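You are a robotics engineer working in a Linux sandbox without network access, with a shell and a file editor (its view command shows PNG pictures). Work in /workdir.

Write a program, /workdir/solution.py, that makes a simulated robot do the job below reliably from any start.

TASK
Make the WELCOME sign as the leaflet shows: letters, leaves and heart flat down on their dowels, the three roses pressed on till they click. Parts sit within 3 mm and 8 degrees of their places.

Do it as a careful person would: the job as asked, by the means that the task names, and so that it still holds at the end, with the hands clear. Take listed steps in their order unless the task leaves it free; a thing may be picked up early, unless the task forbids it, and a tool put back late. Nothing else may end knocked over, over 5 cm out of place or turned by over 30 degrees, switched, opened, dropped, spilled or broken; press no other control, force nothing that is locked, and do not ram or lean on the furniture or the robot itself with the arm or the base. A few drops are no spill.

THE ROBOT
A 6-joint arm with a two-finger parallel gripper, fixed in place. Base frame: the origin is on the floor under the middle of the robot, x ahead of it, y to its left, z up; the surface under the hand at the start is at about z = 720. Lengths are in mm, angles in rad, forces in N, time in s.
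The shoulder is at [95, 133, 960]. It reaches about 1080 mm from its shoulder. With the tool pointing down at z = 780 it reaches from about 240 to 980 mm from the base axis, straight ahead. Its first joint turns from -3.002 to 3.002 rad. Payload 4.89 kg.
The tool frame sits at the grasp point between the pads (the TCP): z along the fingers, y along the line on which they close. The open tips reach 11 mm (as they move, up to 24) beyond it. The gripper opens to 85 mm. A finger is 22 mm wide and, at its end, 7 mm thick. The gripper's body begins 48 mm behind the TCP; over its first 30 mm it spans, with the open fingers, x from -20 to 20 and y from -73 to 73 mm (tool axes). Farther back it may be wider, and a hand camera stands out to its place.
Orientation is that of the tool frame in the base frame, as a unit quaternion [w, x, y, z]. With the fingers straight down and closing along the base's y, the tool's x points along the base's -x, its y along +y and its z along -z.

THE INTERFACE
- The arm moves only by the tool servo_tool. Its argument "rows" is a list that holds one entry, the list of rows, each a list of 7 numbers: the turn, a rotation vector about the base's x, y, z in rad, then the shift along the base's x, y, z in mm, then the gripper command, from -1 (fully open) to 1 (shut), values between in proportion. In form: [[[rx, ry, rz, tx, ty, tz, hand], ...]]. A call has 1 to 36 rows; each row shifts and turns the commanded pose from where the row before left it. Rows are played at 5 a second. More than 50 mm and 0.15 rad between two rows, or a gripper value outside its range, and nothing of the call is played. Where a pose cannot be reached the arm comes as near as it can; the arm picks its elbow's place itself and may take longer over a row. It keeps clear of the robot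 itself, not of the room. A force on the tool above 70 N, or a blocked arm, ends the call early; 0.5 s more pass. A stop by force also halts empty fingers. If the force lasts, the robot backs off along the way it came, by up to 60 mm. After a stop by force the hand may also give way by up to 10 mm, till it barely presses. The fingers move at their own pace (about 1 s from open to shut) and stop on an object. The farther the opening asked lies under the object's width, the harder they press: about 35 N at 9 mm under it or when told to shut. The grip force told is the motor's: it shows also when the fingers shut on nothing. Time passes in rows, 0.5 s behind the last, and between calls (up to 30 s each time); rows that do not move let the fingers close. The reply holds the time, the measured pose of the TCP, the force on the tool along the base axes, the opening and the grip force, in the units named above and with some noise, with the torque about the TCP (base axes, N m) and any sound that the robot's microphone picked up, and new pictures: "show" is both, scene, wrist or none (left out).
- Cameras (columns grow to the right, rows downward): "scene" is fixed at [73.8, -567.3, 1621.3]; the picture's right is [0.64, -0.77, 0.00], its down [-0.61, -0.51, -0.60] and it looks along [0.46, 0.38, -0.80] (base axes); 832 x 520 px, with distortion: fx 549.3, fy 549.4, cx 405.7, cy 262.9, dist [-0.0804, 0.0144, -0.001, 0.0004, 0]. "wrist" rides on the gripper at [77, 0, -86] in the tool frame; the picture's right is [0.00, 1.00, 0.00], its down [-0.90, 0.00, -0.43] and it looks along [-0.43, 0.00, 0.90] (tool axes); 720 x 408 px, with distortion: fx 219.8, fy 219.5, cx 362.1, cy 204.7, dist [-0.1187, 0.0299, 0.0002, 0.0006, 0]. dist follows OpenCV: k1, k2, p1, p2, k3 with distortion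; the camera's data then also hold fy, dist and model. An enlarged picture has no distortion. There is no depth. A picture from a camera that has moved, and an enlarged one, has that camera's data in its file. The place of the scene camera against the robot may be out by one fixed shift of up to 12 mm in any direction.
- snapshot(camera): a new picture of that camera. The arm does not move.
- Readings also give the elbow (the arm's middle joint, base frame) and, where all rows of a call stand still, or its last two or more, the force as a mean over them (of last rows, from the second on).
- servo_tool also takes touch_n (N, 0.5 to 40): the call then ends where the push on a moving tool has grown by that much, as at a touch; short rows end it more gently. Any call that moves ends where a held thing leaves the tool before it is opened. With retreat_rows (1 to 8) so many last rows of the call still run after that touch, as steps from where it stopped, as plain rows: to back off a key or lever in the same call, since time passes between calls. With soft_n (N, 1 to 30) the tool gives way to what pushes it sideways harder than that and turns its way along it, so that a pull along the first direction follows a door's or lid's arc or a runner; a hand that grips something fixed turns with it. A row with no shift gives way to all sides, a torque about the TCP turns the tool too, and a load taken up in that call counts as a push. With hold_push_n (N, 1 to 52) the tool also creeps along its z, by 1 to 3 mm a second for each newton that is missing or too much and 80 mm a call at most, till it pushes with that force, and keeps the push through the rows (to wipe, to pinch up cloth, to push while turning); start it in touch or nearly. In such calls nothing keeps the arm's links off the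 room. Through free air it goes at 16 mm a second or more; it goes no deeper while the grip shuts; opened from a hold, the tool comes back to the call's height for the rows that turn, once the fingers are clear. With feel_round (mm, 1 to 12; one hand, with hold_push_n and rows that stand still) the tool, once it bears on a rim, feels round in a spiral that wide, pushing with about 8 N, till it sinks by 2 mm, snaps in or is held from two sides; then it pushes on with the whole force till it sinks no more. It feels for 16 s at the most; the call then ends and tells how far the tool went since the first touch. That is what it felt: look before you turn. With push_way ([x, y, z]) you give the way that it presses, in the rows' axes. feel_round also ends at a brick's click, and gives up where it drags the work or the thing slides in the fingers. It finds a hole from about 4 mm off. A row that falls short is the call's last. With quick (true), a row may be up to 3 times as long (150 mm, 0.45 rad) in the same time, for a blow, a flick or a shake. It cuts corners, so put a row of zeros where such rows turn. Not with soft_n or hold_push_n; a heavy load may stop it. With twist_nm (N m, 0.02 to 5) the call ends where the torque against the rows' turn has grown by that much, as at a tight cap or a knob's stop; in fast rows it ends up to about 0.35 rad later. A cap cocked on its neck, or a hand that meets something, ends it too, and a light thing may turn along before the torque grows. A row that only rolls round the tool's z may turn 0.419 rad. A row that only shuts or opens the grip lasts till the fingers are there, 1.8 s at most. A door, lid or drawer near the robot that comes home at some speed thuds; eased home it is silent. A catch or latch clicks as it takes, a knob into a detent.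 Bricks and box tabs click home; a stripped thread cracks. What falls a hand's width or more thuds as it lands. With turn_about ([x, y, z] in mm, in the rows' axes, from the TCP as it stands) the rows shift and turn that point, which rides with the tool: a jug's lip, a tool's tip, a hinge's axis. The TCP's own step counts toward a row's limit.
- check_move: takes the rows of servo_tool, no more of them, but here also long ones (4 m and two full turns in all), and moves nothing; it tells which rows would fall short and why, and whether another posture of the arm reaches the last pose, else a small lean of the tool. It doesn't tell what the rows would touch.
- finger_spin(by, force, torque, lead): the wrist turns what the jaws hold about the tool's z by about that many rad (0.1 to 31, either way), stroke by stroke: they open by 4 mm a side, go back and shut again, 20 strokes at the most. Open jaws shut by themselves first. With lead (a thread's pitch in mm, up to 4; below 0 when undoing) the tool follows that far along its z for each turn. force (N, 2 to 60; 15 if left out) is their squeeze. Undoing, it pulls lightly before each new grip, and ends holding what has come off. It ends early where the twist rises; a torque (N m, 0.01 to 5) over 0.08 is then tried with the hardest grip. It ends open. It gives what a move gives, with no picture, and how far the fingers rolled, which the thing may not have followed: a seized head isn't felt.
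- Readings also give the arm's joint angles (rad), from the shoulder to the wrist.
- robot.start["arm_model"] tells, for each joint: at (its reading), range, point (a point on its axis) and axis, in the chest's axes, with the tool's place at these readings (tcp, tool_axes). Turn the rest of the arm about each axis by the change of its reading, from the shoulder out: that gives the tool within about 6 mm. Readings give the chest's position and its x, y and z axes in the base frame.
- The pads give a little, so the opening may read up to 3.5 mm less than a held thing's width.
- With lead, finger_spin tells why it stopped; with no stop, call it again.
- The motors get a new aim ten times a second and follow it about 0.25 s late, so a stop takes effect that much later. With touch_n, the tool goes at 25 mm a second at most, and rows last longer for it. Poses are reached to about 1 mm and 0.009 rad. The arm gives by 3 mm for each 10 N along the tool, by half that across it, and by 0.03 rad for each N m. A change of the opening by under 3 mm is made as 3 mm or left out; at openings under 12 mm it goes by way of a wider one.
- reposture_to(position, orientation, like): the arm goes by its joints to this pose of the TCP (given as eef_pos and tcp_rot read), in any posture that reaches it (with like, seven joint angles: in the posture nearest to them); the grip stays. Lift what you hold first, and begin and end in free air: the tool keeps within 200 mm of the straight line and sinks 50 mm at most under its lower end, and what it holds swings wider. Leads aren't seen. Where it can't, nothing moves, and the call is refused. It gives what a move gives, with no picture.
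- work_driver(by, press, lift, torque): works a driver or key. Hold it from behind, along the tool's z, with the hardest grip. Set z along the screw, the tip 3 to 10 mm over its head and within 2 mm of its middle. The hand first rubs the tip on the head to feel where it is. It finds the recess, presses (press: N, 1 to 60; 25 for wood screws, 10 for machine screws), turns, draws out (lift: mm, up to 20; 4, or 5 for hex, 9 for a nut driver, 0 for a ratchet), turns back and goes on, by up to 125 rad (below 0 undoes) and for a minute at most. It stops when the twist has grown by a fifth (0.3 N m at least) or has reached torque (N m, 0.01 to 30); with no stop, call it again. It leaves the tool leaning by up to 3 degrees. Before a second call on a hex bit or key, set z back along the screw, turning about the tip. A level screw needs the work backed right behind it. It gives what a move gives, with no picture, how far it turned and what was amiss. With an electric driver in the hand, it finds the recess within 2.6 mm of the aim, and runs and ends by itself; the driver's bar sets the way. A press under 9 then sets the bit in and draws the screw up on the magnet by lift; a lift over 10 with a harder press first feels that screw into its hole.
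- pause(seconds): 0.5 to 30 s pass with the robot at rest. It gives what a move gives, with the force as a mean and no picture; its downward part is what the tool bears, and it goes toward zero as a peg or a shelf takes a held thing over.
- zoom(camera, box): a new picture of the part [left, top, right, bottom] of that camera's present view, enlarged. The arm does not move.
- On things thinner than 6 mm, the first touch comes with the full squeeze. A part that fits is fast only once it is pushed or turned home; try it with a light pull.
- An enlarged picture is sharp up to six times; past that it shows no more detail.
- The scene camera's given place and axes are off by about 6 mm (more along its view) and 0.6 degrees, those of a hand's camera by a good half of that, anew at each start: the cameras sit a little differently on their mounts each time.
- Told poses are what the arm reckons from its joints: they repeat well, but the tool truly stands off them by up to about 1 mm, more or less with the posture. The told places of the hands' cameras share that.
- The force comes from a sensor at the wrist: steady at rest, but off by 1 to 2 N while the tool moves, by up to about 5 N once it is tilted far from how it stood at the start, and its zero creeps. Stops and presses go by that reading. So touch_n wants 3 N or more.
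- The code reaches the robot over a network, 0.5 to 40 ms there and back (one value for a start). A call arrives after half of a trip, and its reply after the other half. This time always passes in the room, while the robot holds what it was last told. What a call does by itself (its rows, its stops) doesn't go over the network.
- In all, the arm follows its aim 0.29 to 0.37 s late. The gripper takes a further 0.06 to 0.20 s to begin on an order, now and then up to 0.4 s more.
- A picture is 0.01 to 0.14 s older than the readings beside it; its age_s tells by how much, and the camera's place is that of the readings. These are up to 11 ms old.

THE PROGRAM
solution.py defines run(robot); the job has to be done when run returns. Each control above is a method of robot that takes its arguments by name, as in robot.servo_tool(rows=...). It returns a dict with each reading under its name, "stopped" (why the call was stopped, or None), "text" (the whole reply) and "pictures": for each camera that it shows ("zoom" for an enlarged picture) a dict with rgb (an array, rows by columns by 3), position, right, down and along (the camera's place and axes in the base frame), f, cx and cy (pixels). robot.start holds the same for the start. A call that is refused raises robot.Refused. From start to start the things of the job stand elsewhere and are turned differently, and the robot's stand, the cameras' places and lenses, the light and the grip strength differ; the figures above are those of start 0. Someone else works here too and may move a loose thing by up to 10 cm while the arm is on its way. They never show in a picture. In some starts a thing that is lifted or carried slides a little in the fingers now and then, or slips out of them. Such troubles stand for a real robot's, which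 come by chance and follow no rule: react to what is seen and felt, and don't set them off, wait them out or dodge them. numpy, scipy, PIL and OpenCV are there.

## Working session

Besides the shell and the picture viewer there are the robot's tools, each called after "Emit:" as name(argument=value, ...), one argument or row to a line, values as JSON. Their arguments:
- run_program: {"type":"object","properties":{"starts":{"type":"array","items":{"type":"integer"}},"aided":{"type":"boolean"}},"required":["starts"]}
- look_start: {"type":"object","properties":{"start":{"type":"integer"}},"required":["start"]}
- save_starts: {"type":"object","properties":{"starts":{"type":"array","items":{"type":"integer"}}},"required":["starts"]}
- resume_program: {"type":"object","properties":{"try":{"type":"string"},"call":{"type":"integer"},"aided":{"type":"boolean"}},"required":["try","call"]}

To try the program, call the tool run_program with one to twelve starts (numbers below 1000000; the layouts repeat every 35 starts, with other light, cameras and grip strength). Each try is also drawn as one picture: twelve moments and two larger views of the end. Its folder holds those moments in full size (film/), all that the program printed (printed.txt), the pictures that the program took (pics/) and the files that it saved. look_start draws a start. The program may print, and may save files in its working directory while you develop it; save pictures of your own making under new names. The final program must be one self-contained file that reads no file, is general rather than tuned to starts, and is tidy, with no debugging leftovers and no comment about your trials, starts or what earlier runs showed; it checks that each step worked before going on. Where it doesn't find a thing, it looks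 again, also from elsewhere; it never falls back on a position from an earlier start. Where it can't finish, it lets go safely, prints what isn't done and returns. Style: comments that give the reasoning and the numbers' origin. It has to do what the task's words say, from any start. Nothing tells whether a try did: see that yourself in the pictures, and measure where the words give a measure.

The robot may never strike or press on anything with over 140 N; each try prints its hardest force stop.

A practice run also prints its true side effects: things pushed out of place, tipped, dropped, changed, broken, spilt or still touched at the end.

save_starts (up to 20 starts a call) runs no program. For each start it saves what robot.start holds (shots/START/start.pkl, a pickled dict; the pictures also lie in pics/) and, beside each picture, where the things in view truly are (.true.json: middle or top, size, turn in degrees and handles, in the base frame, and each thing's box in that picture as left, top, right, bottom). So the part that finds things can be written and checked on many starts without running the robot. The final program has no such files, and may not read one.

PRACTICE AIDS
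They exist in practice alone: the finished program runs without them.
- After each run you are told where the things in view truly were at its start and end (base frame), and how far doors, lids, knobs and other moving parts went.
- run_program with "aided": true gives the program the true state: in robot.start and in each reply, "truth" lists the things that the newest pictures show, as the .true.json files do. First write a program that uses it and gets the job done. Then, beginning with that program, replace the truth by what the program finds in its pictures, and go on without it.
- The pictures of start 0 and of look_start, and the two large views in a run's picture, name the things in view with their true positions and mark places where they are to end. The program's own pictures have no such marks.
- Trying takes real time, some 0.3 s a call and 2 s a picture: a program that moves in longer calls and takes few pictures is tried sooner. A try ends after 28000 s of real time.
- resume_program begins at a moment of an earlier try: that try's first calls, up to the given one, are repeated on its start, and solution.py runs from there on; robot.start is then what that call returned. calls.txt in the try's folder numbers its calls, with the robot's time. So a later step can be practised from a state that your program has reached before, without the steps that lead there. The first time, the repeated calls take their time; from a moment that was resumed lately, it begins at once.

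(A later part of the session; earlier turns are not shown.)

```bash
cd /workdir/dev; cat p3_board.py
```

```text
# The leaflet's steps in their order: shape, and x, y and turn (degrees) on the board.
PLACES = [(shape, flat_pose(x, y, 0, np.radians(angle))) for shape, x, y, angle in [
    (W, -138.2, 0, 0), (E, -86, 0, 0), (L, -45.9, 0, 0), (C, -2.7, 0, 0),
    (O, 46.95, 0, 0), (M, 101, 0, 0), (E, 149.3, 0, 0),
    (LEAF, -112, 88, 24.4), (LEAF, 112, 88, -24.4), (LEAF, -115, -83, -42.3), (LEAF, 115, -83, 42.3),
    (LEAF, -60, -112, -12.2), (LEAF, 60, -112, 12.2),
    (HEART, 0, -112.5, 0),
    (LARGE_ROSE, 0, 118, 0), (SMALL_ROSE, -58, 106, 0), (SMALL_ROSE, 58, 106, 0)]]
SHAPES = [W, E, L, C, O, M, LEAF, HEART, LARGE_ROSE, SMALL_ROSE]

BOARD_RADIUS, BOARD_THICKNESS, BAND = 184.9, 21.0, 46.3     # BAND: half the white stripe
DOWEL_HEIGHT, DOWEL_RADIUS, HOLE_RADIUS = 9.0, 2.5, 2.86
MAT_HALF, MAT_THICKNESS = np.array([140.0, 110.0]), 9.0     # the two trays that the parts lie about
LEAFLET = np.array([[0, -210, 0], [0, 210, 0], [158, 210, 262], [158, -210, 262]], float)


# ----------------------------------------------------------------- pictures

class View:
    """An enlarged (so undistorted) picture, and where the camera and the tool stood."""

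    def __init__(self, picture, camera, tool, opening):
        self.rgb = cv2.GaussianBlur(picture['rgb'].astype(np.float32), (0, 0), 0.7)
        self.f, self.centre = picture['f'], np.array([picture['cx'], picture['cy']])
        self.size = np.array(self.rgb.shape[1::-1])
        self.camera, self.tool, self.opening = camera, tool, opening
        self.hidden = np.zeros(self.rgb.shape[:2], np.uint8)
        for piece in hand_pieces(opening):
            corners = self.project(apply(tool, piece)).clip(-3e4, 3e4)
            cv2.fillConvexPoly(self.hidden, cv2.convexHull(np.int32(corners)), 1)

    def project(self, points):
        local = (points - self.camera[:3, 3]) @ self.camera[:3, :3]
        return local[..., :2] / np.maximum(local[..., 2:], 1.0) * self.f + self.centre

    def on_level(self, pixels, z):
        """Where the rays through these pixels meet a level plane."""
        rays = at_height((np.asarray(pixels) - self.centre) / self.f, 1) @ self.camera[:3, :3].T
        return self.camera[:3, 3] + rays * (z - self.camera[2, 3]) / rays[..., 2:]

    def pixels_per_mm(self, point):
        return self.f / max(1.0, (point - self.camera[:3, 3]) @ self.camera[:3, 2])

    def colours(self, pixels):
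        return sample(self.rgb, pixels)

    def hide(self, shape, placed):
        """Leaves a part out of what is measured in this picture."""
        self.hidden |= cv2.dilate(draw(shape, placed, self.project, self.size), np.ones((5, 5), np.uint8))

    def shows(self, pixels):
        inside = ((pixels > 2) & (pixels < self.size - 3)).all(-1)
        return inside & (sample(self.hidden, pixels, cv2.INTER_NEAREST) == 0)


def sample(image, pixels, how=cv2.INTER_LINEAR):
    pixels = np.asarray(pixels, np.float32)
    if not pixels.size:
        return np.zeros(pixels.shape[:-1] + image.shape[2:], image.dtype)
    table = pixels.reshape(len(pixels), -1, 2)
    return cv2.remap(image, table, None, how).reshape(pixels.shape[:-1] + image.shape[2:])


def tip_reach(opening):
    """How far the fingertips stand beyond the TCP; measured by touching the table."""
    return np.interp(opening, [0, 10.5, 25.2, 42.4, 53.1, 68.5, 85.3], [24.1, 24.4, 24, 22.4, 20.3, 16.7, 10.8])


def hand_pieces(opening):
    """Convex pieces, in the tool frame, that cover the hand as its own camera sees it."""
    half, tip = opening / 2, tip_reach(opening)
    pieces = [grid([-21, 21], [-75, 75], [-50, -80])]
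    for side in (-1, 1):
        pad = grid([-12, 12], [half - 1, half + 9], [tip + 1, tip - 40])
        knuckle = grid([-15, 15], [half + 1, half + 23], [tip - 27, tip - 50])
        links = np.vstack([grid([-21, 21], [half + 1, half + 28], [tip - 37]), grid([-21, 21], [5, 75], [-62])])
        pieces += [piece * [1, side, 1] for piece in (pad, knuckle, links)]
    return pieces


def warmth(rgb):
    """High on wood, low on the table and on white paint; shadows leave it alone."""
    return np.log((rgb[..., 0] + 8) / (rgb[..., 2] + 8))


def blush(rgb):
    """Above zero on red and pink, near zero on the table, below on wood and on green."""
    return np.log((rgb[..., 0] + 8) * (rgb[..., 2] + 8) / (rgb[..., 1] + 8) ** 2)


# Weights of red, green and blue whose sum falls from a part of that colour to table and wood alike.
# Being linear, they put a blurred edge where it truly is.
OPPONENT = {'black': (-0.4, -0.35, -0.25), 'green': (-2.4, 2.8, -0.6), 'red': (0.8, -1.8, 0.7), 'pink': (1.3, -2.8, 1.3)}


class Edges:
    """Points of a model, each with the line in one picture that it should lie on."""

    def __init__(self, view, points, pixels, normals, offset, good, weight=1.0):
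        self.view, self.weight, self.sought = view, weight, len(points)
        self.points, self.normals = points[good], normals[good]
        self.pixels = pixels[good] + offset[good, None] * self.normals

    def misses(self, placed):
        return ((self.view.project(apply(placed, self.points)) - self.pixels) * self.normals).sum(1)


def across(view, points, ways):
    """The pixels of these points, and unit normals of the edges that run along `ways`."""
    pixels = view.project(points)
    tangent = unit(view.project(points + 0.1 * ways) - pixels)
    return pixels, np.c_[tangent[:, 1], -tangent[:, 0]]


def scan(view, pixels, normals, reach, respond, least):
    """Searches along each normal for the peak of a response; gives the offsets and which count."""
    if not len(pixels):
        return np.zeros(0), np.zeros(0, bool)
    steps = np.arange(-np.ceil(reach) - 5, np.ceil(reach) + 5.1, 0.5)
    track = pixels[:, None] + normals[:, None] * steps[:, None]
    response = respond(view.colours(track))
    # A peak near the expected place wins over a somewhat stronger one far from it.
    allowed = (abs(steps) <= reach) & ndimage.minimum_filter1d(view.shows(track), 13, axis=1)
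    peak = (response * allowed * (1 - 0.5 * (steps / reach) ** 2)).argmax(1).clip(3, len(steps) - 4)
    rows = np.arange(len(peak))
    for _ in range(2):
        peak = peak + np.argmax([response[rows, peak + k] for k in (-1, 0, 1)], 0) - 1
    a, b, c = (response[rows, peak + k] for k in (-1, 0, 1))
    offset = steps[peak] + 0.25 * (a - c) / np.minimum(a + c - 2 * b, -1e-9)
    return offset, allowed[rows, peak] & (b > least) & (b >= a) & (b >= c)


def fall(values):
    """The size of a step down along each row of half-pixel samples."""
    return -8 * ndimage.gaussian_filter1d(values, 2.2, axis=1, order=1)


def solve(start, misses, spread, rounds=6):
    """Robust least squares (Cauchy weights, 0.6 px) with a Gaussian prior about zero."""
    x, spread = np.array(start, float), np.array(spread, float)
    for k in range(rounds):
        r, weight = misses(x)
        slope = np.stack([(misses(x + d)[0] - r) / 1e-4 for d in np.eye(len(x)) * 1e-4], 1)
        scale = max(0.6, 1.5 * np.median(abs(r)))
        w = weight / (1 + (r / scale) ** 2) / scale ** 2
        x -= np.linalg.solve(slope.T @ (slope * w[:, None]) + np.diag(spread ** -2.0),
                             slope.T @ (w * r) + x / spread ** 2)
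    return x


def gather(edge_sets, placed):
    """All misses for one pose of the model, with their weights."""
    return (np.concatenate([e.misses(placed) for e in edge_sets]),
            np.concatenate([np.full(len(e.points), e.weight) for e in edge_sets]))


# ------------------------------------------------- fitting a part to pictures

def draw(shape, placed, project, size):
    """The part's silhouette as a mask, under a projection to pixels."""
    mask = np.zeros(size[::-1], np.uint8)
    pixels = np.int32(np.round(project(apply(placed, shape.corners)).clip(-4000, 4000) * 16))
    first = 0
    for face in shape.faces:
        rings = []
        for ring in face:
            rings.append(pixels[first:first + len(ring)])
            first += len(ring)
        cv2.fillPoly(mask, rings, 1, shift=4)
    return mask


def visible_edges(view, shape, placed):
    """The model's edge points with their pixels and normals; which are on the silhouette, which well inside."""
    pixels, normals = across(view, apply(placed, shape.points), shape.ways @ placed[:3, :3].T)
    corner = pixels.min(0) - 12
    fine = min(2.0, 900 / np.ptp(pixels, axis=0).max())
    size = np.int32((pixels.max(0) + 12 - corner) * fine)
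    mask = draw(shape, placed, lambda p: (view.project(p) - corner) * fine, size)
    steps = np.array([-6, -4 / fine, -1.8 / fine, 1.8 / fine, 4 / fine, 6])[:, None]
    filled = sample(mask, (pixels[:, None] + normals[:, None] * steps - corner) * fine, cv2.INTER_NEAREST)
    side = filled @ np.array([0, 1, 1, -1, -1, 0])
    # An upright edge seen end on crowds its points together; these are thinned out.
    spacing = np.linalg.norm(view.project(apply(placed, shape.points + shape.ways)) - pixels, axis=1)
    counts = np.diff(np.floor(np.cumsum((1.3 * spacing / view.pixels_per_mm(placed[:3, 3])).clip(0, 1))), prepend=0) > 0
    counts &= view.shows(pixels + 4 * normals) & view.shows(pixels - 4 * normals)
    return pixels, normals * np.where(side < 0, -1, 1)[:, None], counts & (abs(side) == 2), counts & filled.all(1)


def relative(response, rgb):
    return response / (rgb.mean((1, 2))[:, None] + 15)


def any_step(rgb):
    return relative(np.linalg.norm(fall(rgb), axis=2), rgb)


def part_edges(view, shape, placed, reach_mm):
    """Finds the silhouette and, once the pose is close, the holes' rims and the top face's other edges."""
    reach = max(2.0, reach_mm * view.pixels_per_mm(placed[:3, 3]))
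    pixels, normals, outer, inner = visible_edges(view, shape, placed)
    at, out = pixels[outer], normals[outer]
    offset, good = scan(view, at, out, reach, lambda rgb: relative(fall(rgb @ OPPONENT[shape.colour]), rgb), 0.07)
    finer, strong = scan(view, at + offset[:, None] * out, out, 2.0, any_step, 0.3)
    found = [Edges(view, shape.points[outer], at, out, offset + finer * strong, good)]
    if isinstance(shape, Flat) and reach_mm < 2:
        ring = at_height(circle(1, 14), 0)
        rims = np.vstack([at_height(hole, shape.height) + HOLE_RADIUS * ring for hole in shape.holes])
        at, out = across(view, apply(placed, rims), np.tile(np.cross(ring, UP), (2, 1)) @ placed[:3, :3].T)
        seen = view.shows(at)
        found.append(Edges(view, rims[seen], at[seen], out[seen], *scan(view, at[seen], out[seen], reach, any_step, 0.09), 0.7))
        inner &= shape.points[:, 2] > shape.height - BEVEL[1] - 0.01
        at, out = pixels[inner], normals[inner]
        found.append(Edges(view, shape.points[inner], at, out, *scan(view, at, out, reach, any_step, 0.07), 0.3))
    return found


def fit_part(views, shape, guess, spread, reaches=(4, 2.5, 1.4, 0.8, 0.5)):
    """Refines a pose; also gives the share of the model's edges that then lie within 0.35 mm of a real one.

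    `spread` says how far the guess may be out: three shifts and three turns in the part's axes.
    """
    def placed(x):
        return guess @ pose(UP * shape.height / 2) @ nudge(x) @ pose(-UP * shape.height / 2)

    x = np.zeros(6)
    for reach in reaches:
        edge_sets = [edges for view in views for edges in part_edges(view, shape, placed(x), reach)]
        if sum(len(edges.points) for edges in edge_sets) < 25:
            return guess, 0.0
        x = solve(x, lambda x: gather(edge_sets, placed(x)), spread, 4)
    hits = [(abs(edges.misses(placed(x))) < max(1.0, 0.35 * edges.view.pixels_per_mm(guess[:3, 3]))).sum()
            for edges in edge_sets]
    return placed(x), sum(hits) / sum(edges.sought for edges in edge_sets)


# ------------------------------------------------ fitting the board to pictures

def etched_lines():
    """Points on the etched outlines: places, directions, and the step that each belongs to."""
    rows = [(apply(place, at_height(points, 0)), at_height(ways, 0) @ place[:3, :3].T, np.full(len(points), k))
            for k, (shape, place) in enumerate(PLACES) if isinstance(shape, Flat)
            for points, ways in (along(outline, 2.0) for outline in shape.outlines)]
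    return [np.concatenate(column) for column in zip(*rows)]


def painted_edges():
    """Points on the rim and on the white stripe's sides, with bare wood to the left of their way."""
    rim, ways = along(circle(BOARD_RADIUS, 360), 6)
    wood = abs(rim[:, 1]) > BAND + 6
    x = np.arange(-165, 166, 5.0)
    points = [rim[wood]] + [np.c_[x, np.full(len(x), side * BAND)] for side in (1, -1)]
    ways = [ways[wood]] + [np.tile([side, 0], (len(x), 1)) for side in (1, -1)]
    return at_height(np.vstack(points), 0), at_height(np.vstack(ways), 0), np.arange(wood.sum() + 2 * len(x)) < wood.sum()


ETCHED, PAINTED = etched_lines(), painted_edges()
MAT = np.array([(-1, -1), (1, -1), (1, 1), (-1, 1)]) * MAT_HALF


def wood_edges(view, placed, reach_mm, points, ways, outer):
    """Finds where a level wooden face ends."""
    reach = max(2.0, reach_mm * view.pixels_per_mm(placed[:3, 3]))
    where, ways = apply(placed, points), ways @ placed[:3, :3].T
    pixels, normals = across(view, where, -ways)
    offset, good = scan(view, pixels, normals, reach, lambda rgb: fall(warmth(rgb)), 0.07)
    # Where an outer edge faces the camera, the side shows below it in the same wood.
    good &= ~(outer & ((np.cross(ways, UP) * (view.camera[:3, 3] - where)).sum(1) > 0))
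    return Edges(view, points, pixels, normals, offset, good, 0.1)


def mat_edges(view, mat, reach_mm):
    points, ways = along(MAT, 6)
    return [wood_edges(view, mat, reach_mm, at_height(points, 0), at_height(ways, 0), True)]


def board_edges(view, board, reach_mm, covered=()):
    """Finds the stripe and the rim and, once the pose is close, the etched lines."""
    found = [wood_edges(view, board, reach_mm, *PAINTED)]
    if reach_mm < 2.5:
        reach = max(2.0, reach_mm * view.pixels_per_mm(board[:3, 3]))
        points, ways, step = ETCHED
        pixels, normals = across(view, apply(board, points), ways @ board[:3, :3].T)
        keep = view.shows(pixels) & ~np.isin(step, covered)
        points, pixels, normals = points[keep], pixels[keep], normals[keep]
        offset, good = scan(view, pixels, normals, reach, lambda rgb: 12 * ndimage.gaussian_filter1d(
            np.log(rgb[..., 0] + 0.3 * rgb[..., 1] + 10), 2.2, axis=1, order=2), 0.025)
        found.append(Edges(view, points, pixels, normals, offset, good))
    return found


def fit_face(views, find_edges, guess, spread, reaches):
    """Refines the pose of the board or a mat; also gives the summed weight of the edge points that agree."""
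    x, support = np.zeros(6), 0.0
    for reach in reaches:
        edge_sets = [edges for view in views for edges in find_edges(view, guess @ nudge(x), reach)]
        if sum(len(edges.points) for edges in edge_sets) < 20:
            return guess, 0.0
        x = solve(x, lambda x: gather(edge_sets, guess @ nudge(x)), spread, 4)
        misses, weight = gather(edge_sets, guess @ nudge(x))
        support = weight[abs(misses) < 0.8].sum()
    return guess @ nudge(x), support


def fit_mount(views, board, mount):
    """Finds the camera's true place on the hand together with the board's pose.

    The task gives the camera's told place as good to 3 or 4 mm and 0.006 rad.
    """
    def misses(x):
        for view in views:
            view.camera = view.tool @ mount @ nudge(x[6:])
        return gather(edge_sets, board @ nudge(x[:6]))

    x, edge_sets = np.zeros(12), []
    for reach in (12, 6, 3, 2, 1.2, 0.8):
        edge_sets = [edges for view in views for edges in board_edges(view, board @ nudge(x[:6]), reach)]
        x = solve(x, misses, [20, 20, 20, 0.01, 0.01, 0.1, 4, 4, 4, 0.01, 0.01, 0.01], 4)
        left, weight = misses(x)
    return board @ nudge(x[:6]), mount @ nudge(x[6:]), weight[abs(left) < 0.8].sum()
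```

```bash
cd /workdir/dev; cat p4_arm.py; cat p6_grip.py p7_job.py
```

```text
# ------------------------------------------------------------------ the arm

DOWN = np.diag([-1.0, 1.0, -1.0])       # fingers straight down, closing along the base's y
FULL_OPENING = 85.0


class Trouble(Exception):
    """A step went wrong; whoever catches it decides what to try next."""


def hand_pose(position, yaw, lean=(0, 0)):
    return pose(position, turn([*lean, 0]) @ turn(yaw * UP) @ DOWN)


def lean_and_yaw(tool):
    axis = np.cross(-UP, tool[:3, 2])
    lean = unit(axis) * np.arctan2(np.linalg.norm(axis), -tool[2, 2])
    return lean[:2], yaw_of(turn(-lean) @ tool[:3, :3] @ DOWN)


def told_camera(picture):
    u, _, vt = np.linalg.svd(np.stack([picture[axis] for axis in ('right', 'down', 'along')], 1))
    return pose(picture['position'], u @ vt)


class Arm:
    """Moves, grips and takes pictures.  The link lengths are those of start['arm_model']."""

    def __init__(self, robot):
        self.robot, self.asked = robot, FULL_OPENING
        self.note(robot.start)
        self.shoulder = np.add(robot.start['chest position'], robot.start['arm_model']['point'][0])
        self.lens = robot.start['pictures']['wrist']
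        self.told_mount = inverse(self.tool) @ told_camera(self.lens)
        self.mount = self.told_mount

    def note(self, reply):
        self.reply, self.opening = reply, reply['gripper_width']
        self.tool = pose(reply['eef_pos'], Rotation.from_quat(np.roll(reply['tcp_rot'], -1)).as_matrix())
        self.force = np.array(reply.get('mean force', reply['wrist_force']), float)

    def posture(self, tool):
        """The first joint's angle, the wrist's roll, and the middles of the wrist's three housings."""
        wrist = tool[:3, 3] - 242 * tool[:3, 2]
        x, y = (wrist - self.shoulder)[:2]
        swing = np.arctan2(y, x) - np.arcsin(min(1, 127 / np.hypot(x, y)))
        side = np.array([-np.sin(swing), np.cos(swing), 0])
        knuckle = wrist - 100 * unit(np.cross(tool[:3, 2], side))
        roll = (lean_and_yaw(tool)[1] - swing + np.pi) % (2 * np.pi) - np.pi
        return swing, roll, np.array([wrist, knuckle, knuckle - 127 * side])

    def reaches(self, tool, spare=0.0):
        """Arm and forearm make 816 mm and the wrist rolls 3.05 rad; both are used a little short of that."""
        _, roll, housings = self.posture(tool)
        return 260 < np.linalg.norm(housings[2] - self.shoulder) < 802 - spare and abs(roll) < 2.9 - spare / 150

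    def between(self, first, last, step=45.0):
        """Poses on the way; the yaw goes the way round that the wrist allows."""
        ends = []
        for tool in (first, last):
            swing, roll, _ = self.posture(tool)
            ends.append(np.r_[tool[:3, 3], swing + roll, lean_and_yaw(tool)[0]])
        change = ends[1] - ends[0]
        count = int(max(np.linalg.norm(change[:3]), 330 * np.linalg.norm(change[3:])) / step) + 1
        return [hand_pose(v[:3], v[3], v[4:]) for v in np.linspace(*ends, count + 1)[1:]]

    def play(self, rows, **options):
        """Plays rows of a turn and a shift; gives the reason if they were stopped."""
        hand = 1 - 2 * self.asked / FULL_OPENING
        rows = [[float(v) for v in (*row, hand)] for row in rows]
        for first in range(0, len(rows), 36):
            self.note(self.robot.servo_tool(rows=[rows[first:first + 36]], **options))
            if self.reply['stopped']:
                return self.reply['stopped']
        return None

    def rows(self, targets, step=45.0, rest=3):
        rows, at = [], self.tool
        for target in targets:
            for tool in self.between(at, target, step):
                rows.append([*turn_vector(tool[:3, :3] @ at[:3, :3].T), *(tool[:3, 3] - at[:3, 3])])
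                at = tool
            rows.append(np.zeros(6))        # the arm lags by more than a row and would cut the corner
        return rows[:-1] + [np.zeros(6)] * rest

    def move(self, *targets, step=45.0):
        """Through free air; after three still rows the arm is at rest for a picture."""
        stopped = self.play(self.rows(targets, step))
        if stopped:
            raise Trouble(stopped)

    def feel(self, target, touch, step, via=None):
        """Creeps towards a pose; tells whether it touched something before."""
        stopped = self.play(self.rows([target] if via is None else [via, target], step, 2), touch_n=touch)
        if stopped and 'as much as was asked' not in stopped:
            raise Trouble(stopped)
        return bool(stopped)

    def set_opening(self, opening):
        self.asked = float(np.clip(opening, 0, FULL_OPENING))
        self.play([np.zeros(6)] * 3)

    def look(self, point=None, zoom=1.0):
        """A picture of the hand camera, enlarged about a point."""
        lens = self.lens
        size = np.array(lens['rgb'].shape[1::-1])
        middle = size / 2
        if point is not None:
            local = apply(inverse(self.tool @ self.mount), point)
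            ray = local[:2] / max(local[2], 1.0)
            k1, k2 = lens['dist'][:2]
            square = min(ray @ ray, 3.0)
            middle = ray * (1 + k1 * square + k2 * square ** 2) * lens['f'] + [lens['cx'], lens['cy']]
        half = size / 2 / zoom
        middle = np.clip(middle, half, size - half)
        box = [int(round(v)) for v in (*(middle - half), *(middle + half))]
        picture = self.robot.zoom(camera='wrist', box=box)['pictures']['zoom']
        return self.view(picture)

    def view(self, picture):
        # The picture's axes tell the tool's turn more finely than the three decimals of the reading.
        tool = pose(self.tool[:3, 3], told_camera(picture)[:3, :3] @ self.told_mount[:3, :3].T)
        return View(picture, tool @ self.mount, tool, self.opening)


# -------------------------------------------------------------------- grips

class Hold:
    """A way to take a part: where the tool stands in the part's frame, and what it costs in safety."""

    def __init__(self, grip, rank, side, pitch, roll, clear, slack):
        x, y, direction, self.width = grip
        self.opening = self.width + slack
        self.cost = 0.3 * rank + 3 * abs(pitch) + 14 * abs(roll) + 0.6 * (clear - 2.5) + 0.3 * (9 - slack)
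        self.taking, self.held = (self.tool_for((x, y, clear), direction + side, pitch, angle) for angle in (roll, 0))

    def tool_for(self, where, direction, pitch, roll):
        """The fingers' lowest corner comes at the height given; a pitched pad is used near that corner."""
        rotation = turn((direction - np.pi / 2) * UP) @ DOWN @ turn([0, pitch, 0]) @ turn([roll, 0, 0])
        inset = 11 * min(0.8, abs(pitch) / 0.8)
        anchor = [-inset * np.sign(rotation[2, 0]), 0, tip_reach(self.width)]
        rise = (11 - inset) * abs(np.sin(pitch)) + self.width / 2 * abs(np.sin(roll))
        return pose(where + rise * UP - rotation @ anchor, rotation)


@functools.cache
def holds_for(shape):
    """All ways to take this shape with both pads at least 4.5 mm down its walls, the cheapest first."""
    options = itertools.product(enumerate(shape.grips), (0, np.pi), (0, 0.16, -0.16, 0.32, -0.32, 0.48, -0.48, 0.64, -0.64),
                                (0, 0.12, -0.12, 0.24, -0.24), (2.5, 4.5, 6.5), (9, 5))
    holds = [Hold(grip, rank * isinstance(shape, Flat), side, pitch, roll, clear, slack)
             for (rank, grip), side, pitch, roll, clear, slack in options
             if clear + grip[3] * abs(roll) < shape.height - 4.5]
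    return sorted(holds, key=lambda hold: hold.cost)


def way_out(tool, placed):
    """The part's upward axis, turned into the plane of the pads."""
    return unit(placed[:3, 2] - tool[:3, 1] * (placed[:3, 2] @ tool[:3, 1]))


# ------------------------------------------------------------------ the job

LINE_OF_SIGHT = unit(np.array([-0.14, 0, 1]))       # in the tool frame: passes the open fingers
HOVER = 45.0        # above a part or a place: clears a rose's 27 mm, and shows the spot between the fingers
REGRASP = 7.0       # the price of laying a part down and taking it again, on the scale of Hold.cost


class Job:
    def __init__(self, robot):
        self.arm, self.scene, self.held = Arm(robot), None, None

    # ---- getting about

    def crowding(self, tool, maps, points, gap):
        """How deep the hand would be in the tight and in the roomy map, were it `gap` lower."""
        housings = self.arm.posture(tool)[2]
        points = np.vstack([apply(tool, points), (housings[:, None] + HOUSING).reshape(-1, 3)])
        return [max(0.0, (self.scene.height_at(heights, points) - points[:, 2]).max() + gap) for heights in maps]

    def travel(self, goal, load=np.zeros((0, 3)), without=None):
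        """Goes up, across and down by the lowest free way: a part that slips then has not far to fall."""
        arm, start = self.arm, self.arm.tool
        maps, points = self.scene.obstacles(without), np.vstack([hand_points(arm.opening), load])
        hub = self.scene.board[:3, 3] - [90, 0, 0]
        lowest = min(start[2, 3], goal[2, 3])
        best = (np.inf, None)
        for detour, rise in itertools.product(range(3), (0, 12, 25, 45, 70, 110, 170, 250)):
            stops = [start, *([], [pose(hub, start[:3, :3])], [pose(hub, goal[:3, :3])])[detour], goal]
            stops = [moved(stop, UP * max(0, lowest + rise - stop[2, 3])) for stop in stops]
            cost = rise + 120 * (detour > 0)
            if cost >= best[0]:
                continue
            way = [tool for a, b in zip(stops, stops[1:]) for tool in arm.between(a, b, 15)][:-1]
            tight, roomy = np.max([self.crowding(tool, maps, points, 10) for tool in way] + [(0, 0)], 0)
            cost += 40 * tight + 8 * min(roomy, 20) + 3000 * (not all(map(arm.reaches, way + stops[:1] + stops[-1:])))
            if cost < best[0]:
                best = cost, stops
        stops = [start] + best[1] + [goal]
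        arm.move(*[b for a, b in zip(stops, stops[1:]) if not np.allclose(a, b)] or [goal])

    def sighting(self, point, distance, yaw, lean=(0, 0)):
        """The tool pose that has this point in clear view at this distance."""
        rotation = hand_pose(point, yaw, lean)[:3, :3]
        return pose(point - rotation @ (self.arm.mount[:3, 3] + distance * LINE_OF_SIGHT), rotation)

    def vantage(self, point, distance, yaw=None):
        """A free pose within reach to look at a point from, as upright and as near to this yaw as can be."""
        yaw = lean_and_yaw(self.arm.tool)[1] if yaw is None else yaw
        maps, points = self.scene.obstacles(), hand_points(FULL_OPENING)
        leans = np.vstack([[0, 0], circle(0.17, 8), circle(0.34, 8), circle(0.5, 8), circle(0.65, 8)])
        options = sorted((np.linalg.norm(lean) + 0.12 * abs(swing), swing, *lean)
                         for lean in leans for swing in np.radians(np.arange(-180, 180, 30)))
        for _, swing, *lean in options:
            tool = self.sighting(point, distance, yaw + swing, lean)
            if self.arm.reaches(tool, 12) and not any(self.crowding(tool, maps, points, 20)):
                return tool
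        raise Trouble('no free place to look from')

    # ---- getting to know the table

    def spot_board(self):
        """Looks for the round board with its stripe from high above the near half of the table."""
        arm, level = self.arm, 720 + BOARD_THICKNESS        # the task tells the table's height roughly
        arm.set_opening(FULL_OPENING)
        arm.move(moved(arm.tool, UP * max(0, 1040 - arm.tool[2, 3])))
        for x, y in ((560, -80), (480, -330), (480, 170)):
            arm.move(hand_pose((x, y, 1040), 0, (0, -0.15)))
            view, chart = arm.look(), Chart((x + 100, y), [400, 500], 5.0)
            score, x, y, yaw = chart.match(chart.signs([view], level, warmth, 0.35), board_pattern, 215,
                                           np.radians(np.arange(0, 180, 5)))
            if score > 0.55:
                return fit_face([view], board_edges, flat_pose(x, y, level, yaw), [15, 15, 8, 0.01, 0.01, 0.1], (15, 8, 4))[0]
        raise Trouble('the board is nowhere to be seen')

    def calibrate(self, rough):
        """Turned and leaning views of the board tell the camera's error apart from the board's place."""
        arm, close, wide = self.arm, [], []
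        for yaw, lean in ((0, (0, -0.35)), (1.4, (0, -0.1)), (0, (0.35, -0.1)), (0, (-0.35, -0.1)), (-1.6, (0, -0.1))):
            arm.move(self.sighting(rough[:3, 3] - [30, 0, 0], 290, yaw, lean))
            close.append(arm.look(rough[:3, 3] - [30, 0, 0], 2))
            wide.append(arm.look())
        # The stripe leaves open which side is up; only the right choice meets the etched outlines.
        fits = []
        for half_turn in (0, np.pi):
            for view in close:
                view.camera = view.tool @ arm.told_mount
            fits.append(fit_mount(close, rough @ flat_pose(0, 0, 0, half_turn), arm.told_mount))
        board, arm.mount, support = max(fits, key=lambda fit: fit[2])
        print('calibration', [f[2] for f in fits], board[:3, 3].round(2), np.degrees(yaw_of(board)), np.degrees(tilt_of(board)), (inverse(arm.told_mount) @ arm.mount)[:3, 3].round(2)) #DEV
        if support < 200:
            raise Trouble('the outlines on the board cannot be made out')
        for view in wide:
            view.camera = view.tool @ arm.mount
        self.scene, self.wide = Scene(flat_pose(*board[:3, 3], yaw_of(board))), wide
        self.scene.read_table(wide)
```

```bash
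cd /workdir/dev; cat p5_scene.py
```

```text
# ----------------------------------------------------- the table from above

class Chart:
    """A level grid about a point: rows run along x, columns along y."""

    def __init__(self, centre, half, cell):
        self.cell, self.corner = cell, np.asarray(centre[:2]) - half
        self.shape = tuple(np.int32(2 * np.array(half) / cell) + 1)
        self.xy = self.corner + cell * np.stack(np.indices(self.shape), -1)

    def pixels(self, points):
        return ((points[..., :2] - self.corner) / self.cell)[..., ::-1]

    def inside(self, outline):
        mask = np.zeros(self.shape, np.uint8)
        return cv2.fillPoly(mask, [np.int32(self.pixels(outline) * 16)], 1, shift=4) > 0

    def photo(self, view, z, measure, plain=...):
        """A colour measure on a level plane, less its median over the plain cells; NaN where unseen."""
        pixels = view.project(at_height(self.xy, z))
        values = np.where(view.shows(pixels), measure(view.colours(pixels)), np.nan)
        return values - (np.nanmedian(values[plain]) if np.isfinite(values[plain]).any() else np.nan)

    def signs(self, views, z, measure, full, plain=...):
        """From -1 where the measure is plain to 1 where it is `full` above that; 0 where unseen."""
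        photos = np.array([2 * (self.photo(view, z, measure, plain) / full).clip(0, 1) - 1 for view in views])
        return np.nansum(photos, 0) / np.maximum(1, np.isfinite(photos).sum(0))

    def match(self, signs, pattern, radius, yaws):
        """Where a pattern (a function of x and y, giving 1, -1 or 0) fits best: score, x, y and yaw."""
        count = int(radius / self.cell)
        x, y = self.cell * (np.indices((2 * count + 1,) * 2) - count)
        found = []
        for yaw in yaws:
            kernel = pattern(x * np.cos(yaw) + y * np.sin(yaw), y * np.cos(yaw) - x * np.sin(yaw))
            kernel = (kernel > 0) / (kernel > 0).sum() - (kernel < 0) / (kernel < 0).sum()
            score = cv2.filter2D(np.float32(signs), -1, kernel / 2, borderType=cv2.BORDER_CONSTANT)
            best = np.unravel_index(score.argmax(), score.shape)
            found.append((score[best], *self.xy[best], yaw))
        return max(found)


# How far a guessed pose may be out, in its own axes: three shifts and three turns.
ON_A_LEVEL = [10, 10, 0.01, 1e-4, 1e-4, 0.1]
LYING = [5, 5, 0.1, 0.003, 0.003, 0.2]
TIPPED = [5, 5, 0.4, 0.03, 0.03, 0.2]
IN_HAND = [2, 2, 1, 0.05, 0.05, 0.1]


def board_pattern(x, y):
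    r = np.hypot(x, y)
    return np.where((r < BOARD_RADIUS) & (abs(y) > BAND), 1, -1) * (r < BOARD_RADIUS + 24)


def mat_pattern(x, y):
    beyond = np.maximum(abs(x) - MAT_HALF[0], abs(y) - MAT_HALF[1])
    return np.where(beyond < 0, 1, -1) * (abs(beyond) < 24)


def leaflet_pattern(x, y):
    """The white margin along the leaflet's foot, against the table before and beside it."""
    paper = (x > 0) & (abs(y) < LEAFLET[1, 1])
    return np.where(paper, 1, -1) * ((abs(x) < 13) & (abs(y) < LEAFLET[1, 1] + 40))


def hand_points(opening):
    """Points on the hand's underside and flanks, in the tool frame."""
    half, tip = opening / 2, tip_reach(opening)
    finger = np.vstack([grid(np.linspace(-11, 11, 7), half + np.array([0, 3.5, 7]), [tip]),
                        grid([-11, 0, 11], [half, half + 8], [tip - 8, tip - 16]),
                        grid([-14, 0, 14], [half + 12, half + 22], [tip - 27]),
                        grid([-20, 0, 20], [half + 27], [tip - 37])])
    body = grid([-20, 20], np.linspace(-73, 73, 9), [-48, -78])
    camera_and_brackets = grid([-75, -40, 55, 85, 115], [-40, 0, 40], [-75, -135])
    return np.vstack([finger, finger * [1, -1, 1], body, camera_and_brackets, at_height(circle(50, 8), -180)])


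HOUSING = np.vstack([at_height(circle(62, 8), -25), -62 * UP])     # the underside of a wrist joint


class Part:
    """A loose part, and where it was last seen."""

    def __init__(self, shape, placed):
        self.shape, self.pose, self.failed = shape, placed, []
        self.share = 0 #DEV

    @property
    def middle(self):
        return apply(self.pose, UP * self.shape.height / 2)


class Scene:
    """What is known of the table, and how high things stand on it."""

    def __init__(self, board):
        self.board, self.table = board, board[2, 3] - BOARD_THICKNESS
        self.chart = Chart(board[:3, 3], [560, 820], 2.0)
        self.mats, self.leaflet, self.table_colour, self.loose, self.done = [], None, np.ones(3), [], set()
        self.strange = np.zeros(self.chart.shape, bool)
        self.rebuild()

    def place(self, step):
        return self.board @ PLACES[step][1]

    def height_at(self, heights, points):
        return sample(heights, self.chart.pixels(points).clip(0, np.array(self.chart.shape[::-1]) - 1),
                      cv2.INTER_NEAREST)

    def read_table(self, views):
        """Finds the mats, the leaflet and whatever else stands about, in wide pictures."""
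        chart = Chart(self.board[:3, 3], [560, 820], 4.0)
        offset = chart.xy - self.board[:2, 3]
        beyond = np.linalg.norm(offset, axis=-1) - BOARD_RADIUS
        known, plain = beyond < 8, abs(beyond - 35) < 25
        # The least wooden half of a ring round the board is bare table, and sets the colours.
        warmest = np.fmax.reduce([chart.photo(view, self.table, warmth, plain) for view in views])
        plain &= warmest < np.nanmedian(warmest[plain])
        signs = chart.signs(views, self.table, lambda rgb: np.log(rgb[..., 2] + 8), 0.25, plain)
        signs[known | (offset[..., 0] < 0)] = -1                # the leaflet faces the robot across the board
        score, x, y, yaw = chart.match(signs, leaflet_pattern, 260, np.radians(np.arange(-40, 41, 2)))
        self.leaflet = flat_pose(x, y, self.table, yaw) if score > 0.3 else None
        level, self.mats = self.table + MAT_THICKNESS, []
        ring = views[0].project(at_height(chart.xy[plain], self.table))
        self.table_colour = np.median(views[0].colours(ring[views[0].shows(ring)]), 0)
        signs = chart.signs(views, level, warmth, 0.2, plain)
        for _ in range(2):
            score, x, y, yaw = chart.match(np.where(known, -1, signs), mat_pattern, 215, np.radians(np.arange(0, 180, 4)))
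            if score > 0.4:
                self.mats.append(fit_face(views, mat_edges, flat_pose(x, y, level, yaw), ON_A_LEVEL, (10, 5, 3))[0])
                known |= chart.inside(apply(self.mats[-1], at_height(MAT * 1.1, 0)))
        # A tall thing hides its own footprint from everywhere.  So what is strongly coloured in all
        # pictures, larger than a part, and neither board nor mat, is kept clear of.
        coloured = np.zeros(chart.shape, bool)
        for view in views:
            tint = abs(chart.photo(view, self.table, warmth, plain) + 0.12)     # floors and shadows are bluish
            if self.leaflet is not None:
                tint[chart.inside(view.on_level(view.project(apply(self.leaflet, LEAFLET)), self.table))] = np.nan
            known |= tint < 0.28
            coloured |= tint > 0.28
        coloured &= ~known
        strange = ndimage.binary_propagation(ndimage.binary_opening(coloured, np.ones((15, 15))), mask=coloured)
        self.strange = cv2.resize(np.uint8(strange), self.chart.shape[::-1], interpolation=cv2.INTER_NEAREST) > 0
        self.rebuild()

    def rebuild(self):
        """The ground that parts can lie on, and the tall things with a tight and a roomy margin."""
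        chart = self.chart
        self.ground = np.full(chart.shape, self.table, np.float32)
        for mat in self.mats:
            self.ground[chart.inside(apply(mat, at_height(MAT, 0)))] = mat[2, 3]
        self.ground[chart.inside(apply(self.board, at_height(circle(BOARD_RADIUS, 60), 0)))] = self.board[2, 3]
        tall = np.float32(self.table + 600 * self.strange)
        if self.leaflet is not None:
            x, y, _ = np.moveaxis(apply(inverse(self.leaflet), at_height(chart.xy, 0)), -1, 0)
            depth, half, top = LEAFLET[2]
            under = (x > 0) & (x < depth + 40) & (abs(y) < half)
            tall = np.maximum(tall, np.float32(self.table + under * np.minimum(x * top / depth + 5, top)))
        self.tall = [widened(tall, margin / chart.cell) for margin in (12, 36)]

    def stamp(self, heights, shape, placed):
        rows, columns = np.nonzero(draw(shape, placed, self.chart.pixels, self.chart.shape[::-1]))
        top = apply(placed, shape.corners)[:, 2].max()
        if tilt_of(placed) < 0.8 and isinstance(shape, Flat):
            face = apply(placed, UP * shape.height)
            top = np.minimum(top, face[2] - (self.chart.xy[rows, columns] - face[:2]) @ placed[:2, 2] / placed[2, 2])
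        heights[rows, columns] = np.maximum(heights[rows, columns], top)

    def support(self):
        """The ground with the dowels and the finished parts on it."""
        heights = self.ground.copy()
        for step, (shape, _) in enumerate(PLACES):
            if step in self.done:
                self.stamp(heights, shape, self.place(step))
            for hole in shape.holes:
                dowel = self.chart.inside(apply(self.place(step), at_height(hole + circle(DOWEL_RADIUS, 8), 0)))
                heights[dowel] = np.maximum(heights[dowel], self.board[2, 3] + DOWEL_HEIGHT)
        return heights

    def obstacles(self, without=None):
        """Height maps of all but one part, with a tight and with a roomy margin."""
        heights = self.support()
        for part in self.loose:
            if part is not without:
                self.stamp(heights, part.shape, part.pose)
        return [np.maximum(widened(heights, cells), tall) for cells, tall in zip((1, 3), self.tall)]

    def resting_poses(self, view, shape, guess):
        """The ways that a part seen there can lie: flat, or tipped over an edge of what is under it."""
        rim = apply(guess, at_height(np.vstack([along(outline, 3)[0] for outline in shape.outlines]), 0))
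        rim[:, 2] = self.height_at(self.support(), rim)
        middle = apply(guess, UP * shape.height / 2)
        hull = ConvexHull(np.vstack([rim, rim - 5 * UP])).equations
        hull = hull[hull[:, 2] > 0.7]
        # The part rests on the facet under its middle; 7 mm allow for the error in where that is.
        spots = middle[:2] + np.vstack([[0, 0], circle(7, 6)])
        planes = [hull[(-(hull[:, :2] @ spot + hull[:, 3]) / hull[:, 2]).argmin()] for spot in spots]
        planes.append(np.array([0, 0, 1, -np.median(rim[:, 2])]))
        poses = []
        for plane in planes:
            normal, ray = plane[:3], middle - view.camera[:3, 3]
            centre = middle + ray * (shape.height / 2 - plane[3] - normal @ middle) / (normal @ ray)
            axis = np.cross(guess[:3, 2], normal)
            placed = pose(centre - normal * shape.height / 2,
                          turn(unit(axis) * np.arcsin(np.linalg.norm(axis))) @ guess[:3, :3])
            if all(normal @ other[:3, 2] < 0.99 or abs(placed[2, 3] - other[2, 3]) > 3 for other in poses):
                poses.append(placed)
        return poses

    def identify(self, view, present, point, shapes):
        """The part that best explains a patch of colour, or None."""
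        guesses = sorted((guess for shape in shapes for guess in outline_matches(view, present, point, shape)),
                         key=lambda guess: -guess[0])
        best, part = 0.0, None
        for score, shape, guess in guesses[:8]:
            if score < max(0.2, 0.7 * guesses[0][0]) or best > 1.3:
                break
            for start in self.resting_poses(view, shape, guess):
                tipped = tilt_of(start) > 0.03
                placed, share = fit_part([view], shape, start, TIPPED if tipped else LYING)
                merit = share + 0.5 * outline_score(view, present, shape, placed) - 0.02 * tipped
                if merit > best and share > 0.55 and in_full_view(view, shape, placed):
                    best, part = merit, Part(shape, placed)
                    part.share, part.merit = share, merit #DEV
        return part if best > 0.85 else None

    def notice(self, view):
        """Brings the list of loose parts up to date with all that this picture shows."""
        for part in list(self.loose):
            if in_full_view(view, part.shape, part.pose):
                placed, share = fit_part([view], part.shape, part.pose, TIPPED if tilt_of(part.pose) > 0.05 else LYING)
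                if share < 0.75:
                    self.loose.remove(part)
        level = self.table + 15
        middle = view.on_level(view.size / 2, level)
        chart = Chart(middle, [1.1 * np.linalg.norm(middle - view.camera[:3, 3])] * 2, 3.0)
        pixels = view.project(at_height(chart.xy, level))
        free = view.shows(pixels) & (self.height_at(self.tall[0], chart.xy) < level + 20)
        if self.leaflet is not None:        # its drawings show the same parts
            free &= ~chart.inside(view.on_level(view.project(apply(self.leaflet, LEAFLET)), level))
        for colours in (('black',), ('green',), ('red', 'pink')):
            present = presence(colours[0], view, self.table_colour)
            above = sample(present, pixels) * free
            blobs = ndimage.gaussian_filter(above, 3) - ndimage.gaussian_filter(above, 8)
            peaks = np.argwhere((blobs == ndimage.maximum_filter(blobs, 7)) & (blobs > 0.1))
            for peak in sorted(map(tuple, peaks), key=lambda peak: -blobs[peak]):
                point = at_height(chart.xy[peak], level)
                known = [Part(PLACES[step][0], self.place(step)) for step in self.done] + self.loose
                if any(covers(view, part, point) for part in known if part.shape.colour in colours):
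                    continue
                level_there = self.height_at(self.ground, point[None])[0]
                point = view.on_level(pixels[peak], level_there + 8) - 8 * UP
                part = self.identify(view, present, point, [shape for shape in SHAPES if shape.colour in colours])
                if part and not any(apart(part.pose, other.pose) < 12 for other in known):
                    self.loose.append(part)


def presence(colour, view, table_colour):
    """Per pixel, from 0 on table, wood and floor to about 1 on a part of this colour; pink counts as red."""
    rgb = view.rgb * np.float32(table_colour.mean() / table_colour)
    if colour == 'black':       # a long ramp, so that a letter still stands out of the arm's shadow
        light = np.log(rgb.max(-1) + 8)
        present = (np.median(light[view.hidden == 0]) - light - 0.2).clip(0, 1) * (2 - abs(blush(rgb)) / 0.15).clip(0, 1)
    elif colour == 'green':
        present = (np.log((rgb[..., 1] + 8) / (rgb[..., 0] + 8)) - 0.05) / 0.1
    else:
        present = (blush(rgb) - 0.17) / 0.15
    return np.float32(present.clip(0, 1) * (view.hidden == 0))


def in_full_view(view, shape, placed):
    return view.shows(view.project(apply(placed, shape.points))).mean() > 0.97


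def covers(view, part, point):
    """Whether the part hides this point in the picture, or all but does."""
    hull = cv2.convexHull(np.float32(view.project(apply(part.pose, part.shape.corners))))
    return cv2.pointPolygonTest(hull, tuple(map(float, view.project(point))), True) > -3 * view.pixels_per_mm(point)


def outline_window(view, present, point):
    """A square of 140 mm about a point at one pixel a millimetre, and the projection into it."""
    centre, scale = view.project(point), view.pixels_per_mm(point)
    window = sample(present, centre + scale * (np.stack(np.indices((141, 141))[::-1], -1) - 70))
    return window, lambda points: (view.project(points) - centre) / scale + 70


def fringe(mask):
    return cv2.dilate(mask, np.ones((9, 9), np.uint8)) - mask


def outline_score(view, present, shape, placed):
    """The correlation of the part's silhouette with the patch of its colour."""
    window, project = outline_window(view, present, placed[:3, 3])
    mask = draw(shape, placed, project, (141, 141))
    inside, outside = window[mask > 0], window[fringe(mask) > 0]
    contrast = inside.mean() - outside.mean()
    return contrast / np.sqrt(contrast ** 2 + 2 * inside.var() + 2 * outside.var() + 0.01)


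def outline_matches(view, present, point, shape):
    """The two best places and turns of a shape's silhouette within 22 mm of a point, with their scores."""
    window, project = outline_window(view, present, point)
    found = []
    for yaw in np.arange(0, 2 * np.pi / len(shape.turns) - 0.01, np.pi / 12):
        mask = draw(shape, flat_pose(*point, yaw), project, (141, 141))
        kernel = np.float32(mask / mask.sum() - fringe(mask) / fringe(mask).sum())
        _, score, _, where = cv2.minMaxLoc(cv2.matchTemplate(window, kernel[22:-22, 22:-22], cv2.TM_CCORR))
        shift = (np.array(where) - 22) * view.pixels_per_mm(point)
        found.append((score, shape, flat_pose(*view.on_level(view.project(point) + shift, point[2]), yaw)))
    peaks = [guess for k, guess in enumerate(found) if guess[0] >= max(found[k - 1][0], found[(k + 1) % len(found)][0])]
    return sorted(peaks, key=lambda guess: -guess[0])[:2]


def widened(heights, cells):
    return cv2.dilate(heights, cv2.getStructuringElement(cv2.MORPH_ELLIPSE, (2 * int(cells) + 1,) * 2))
```

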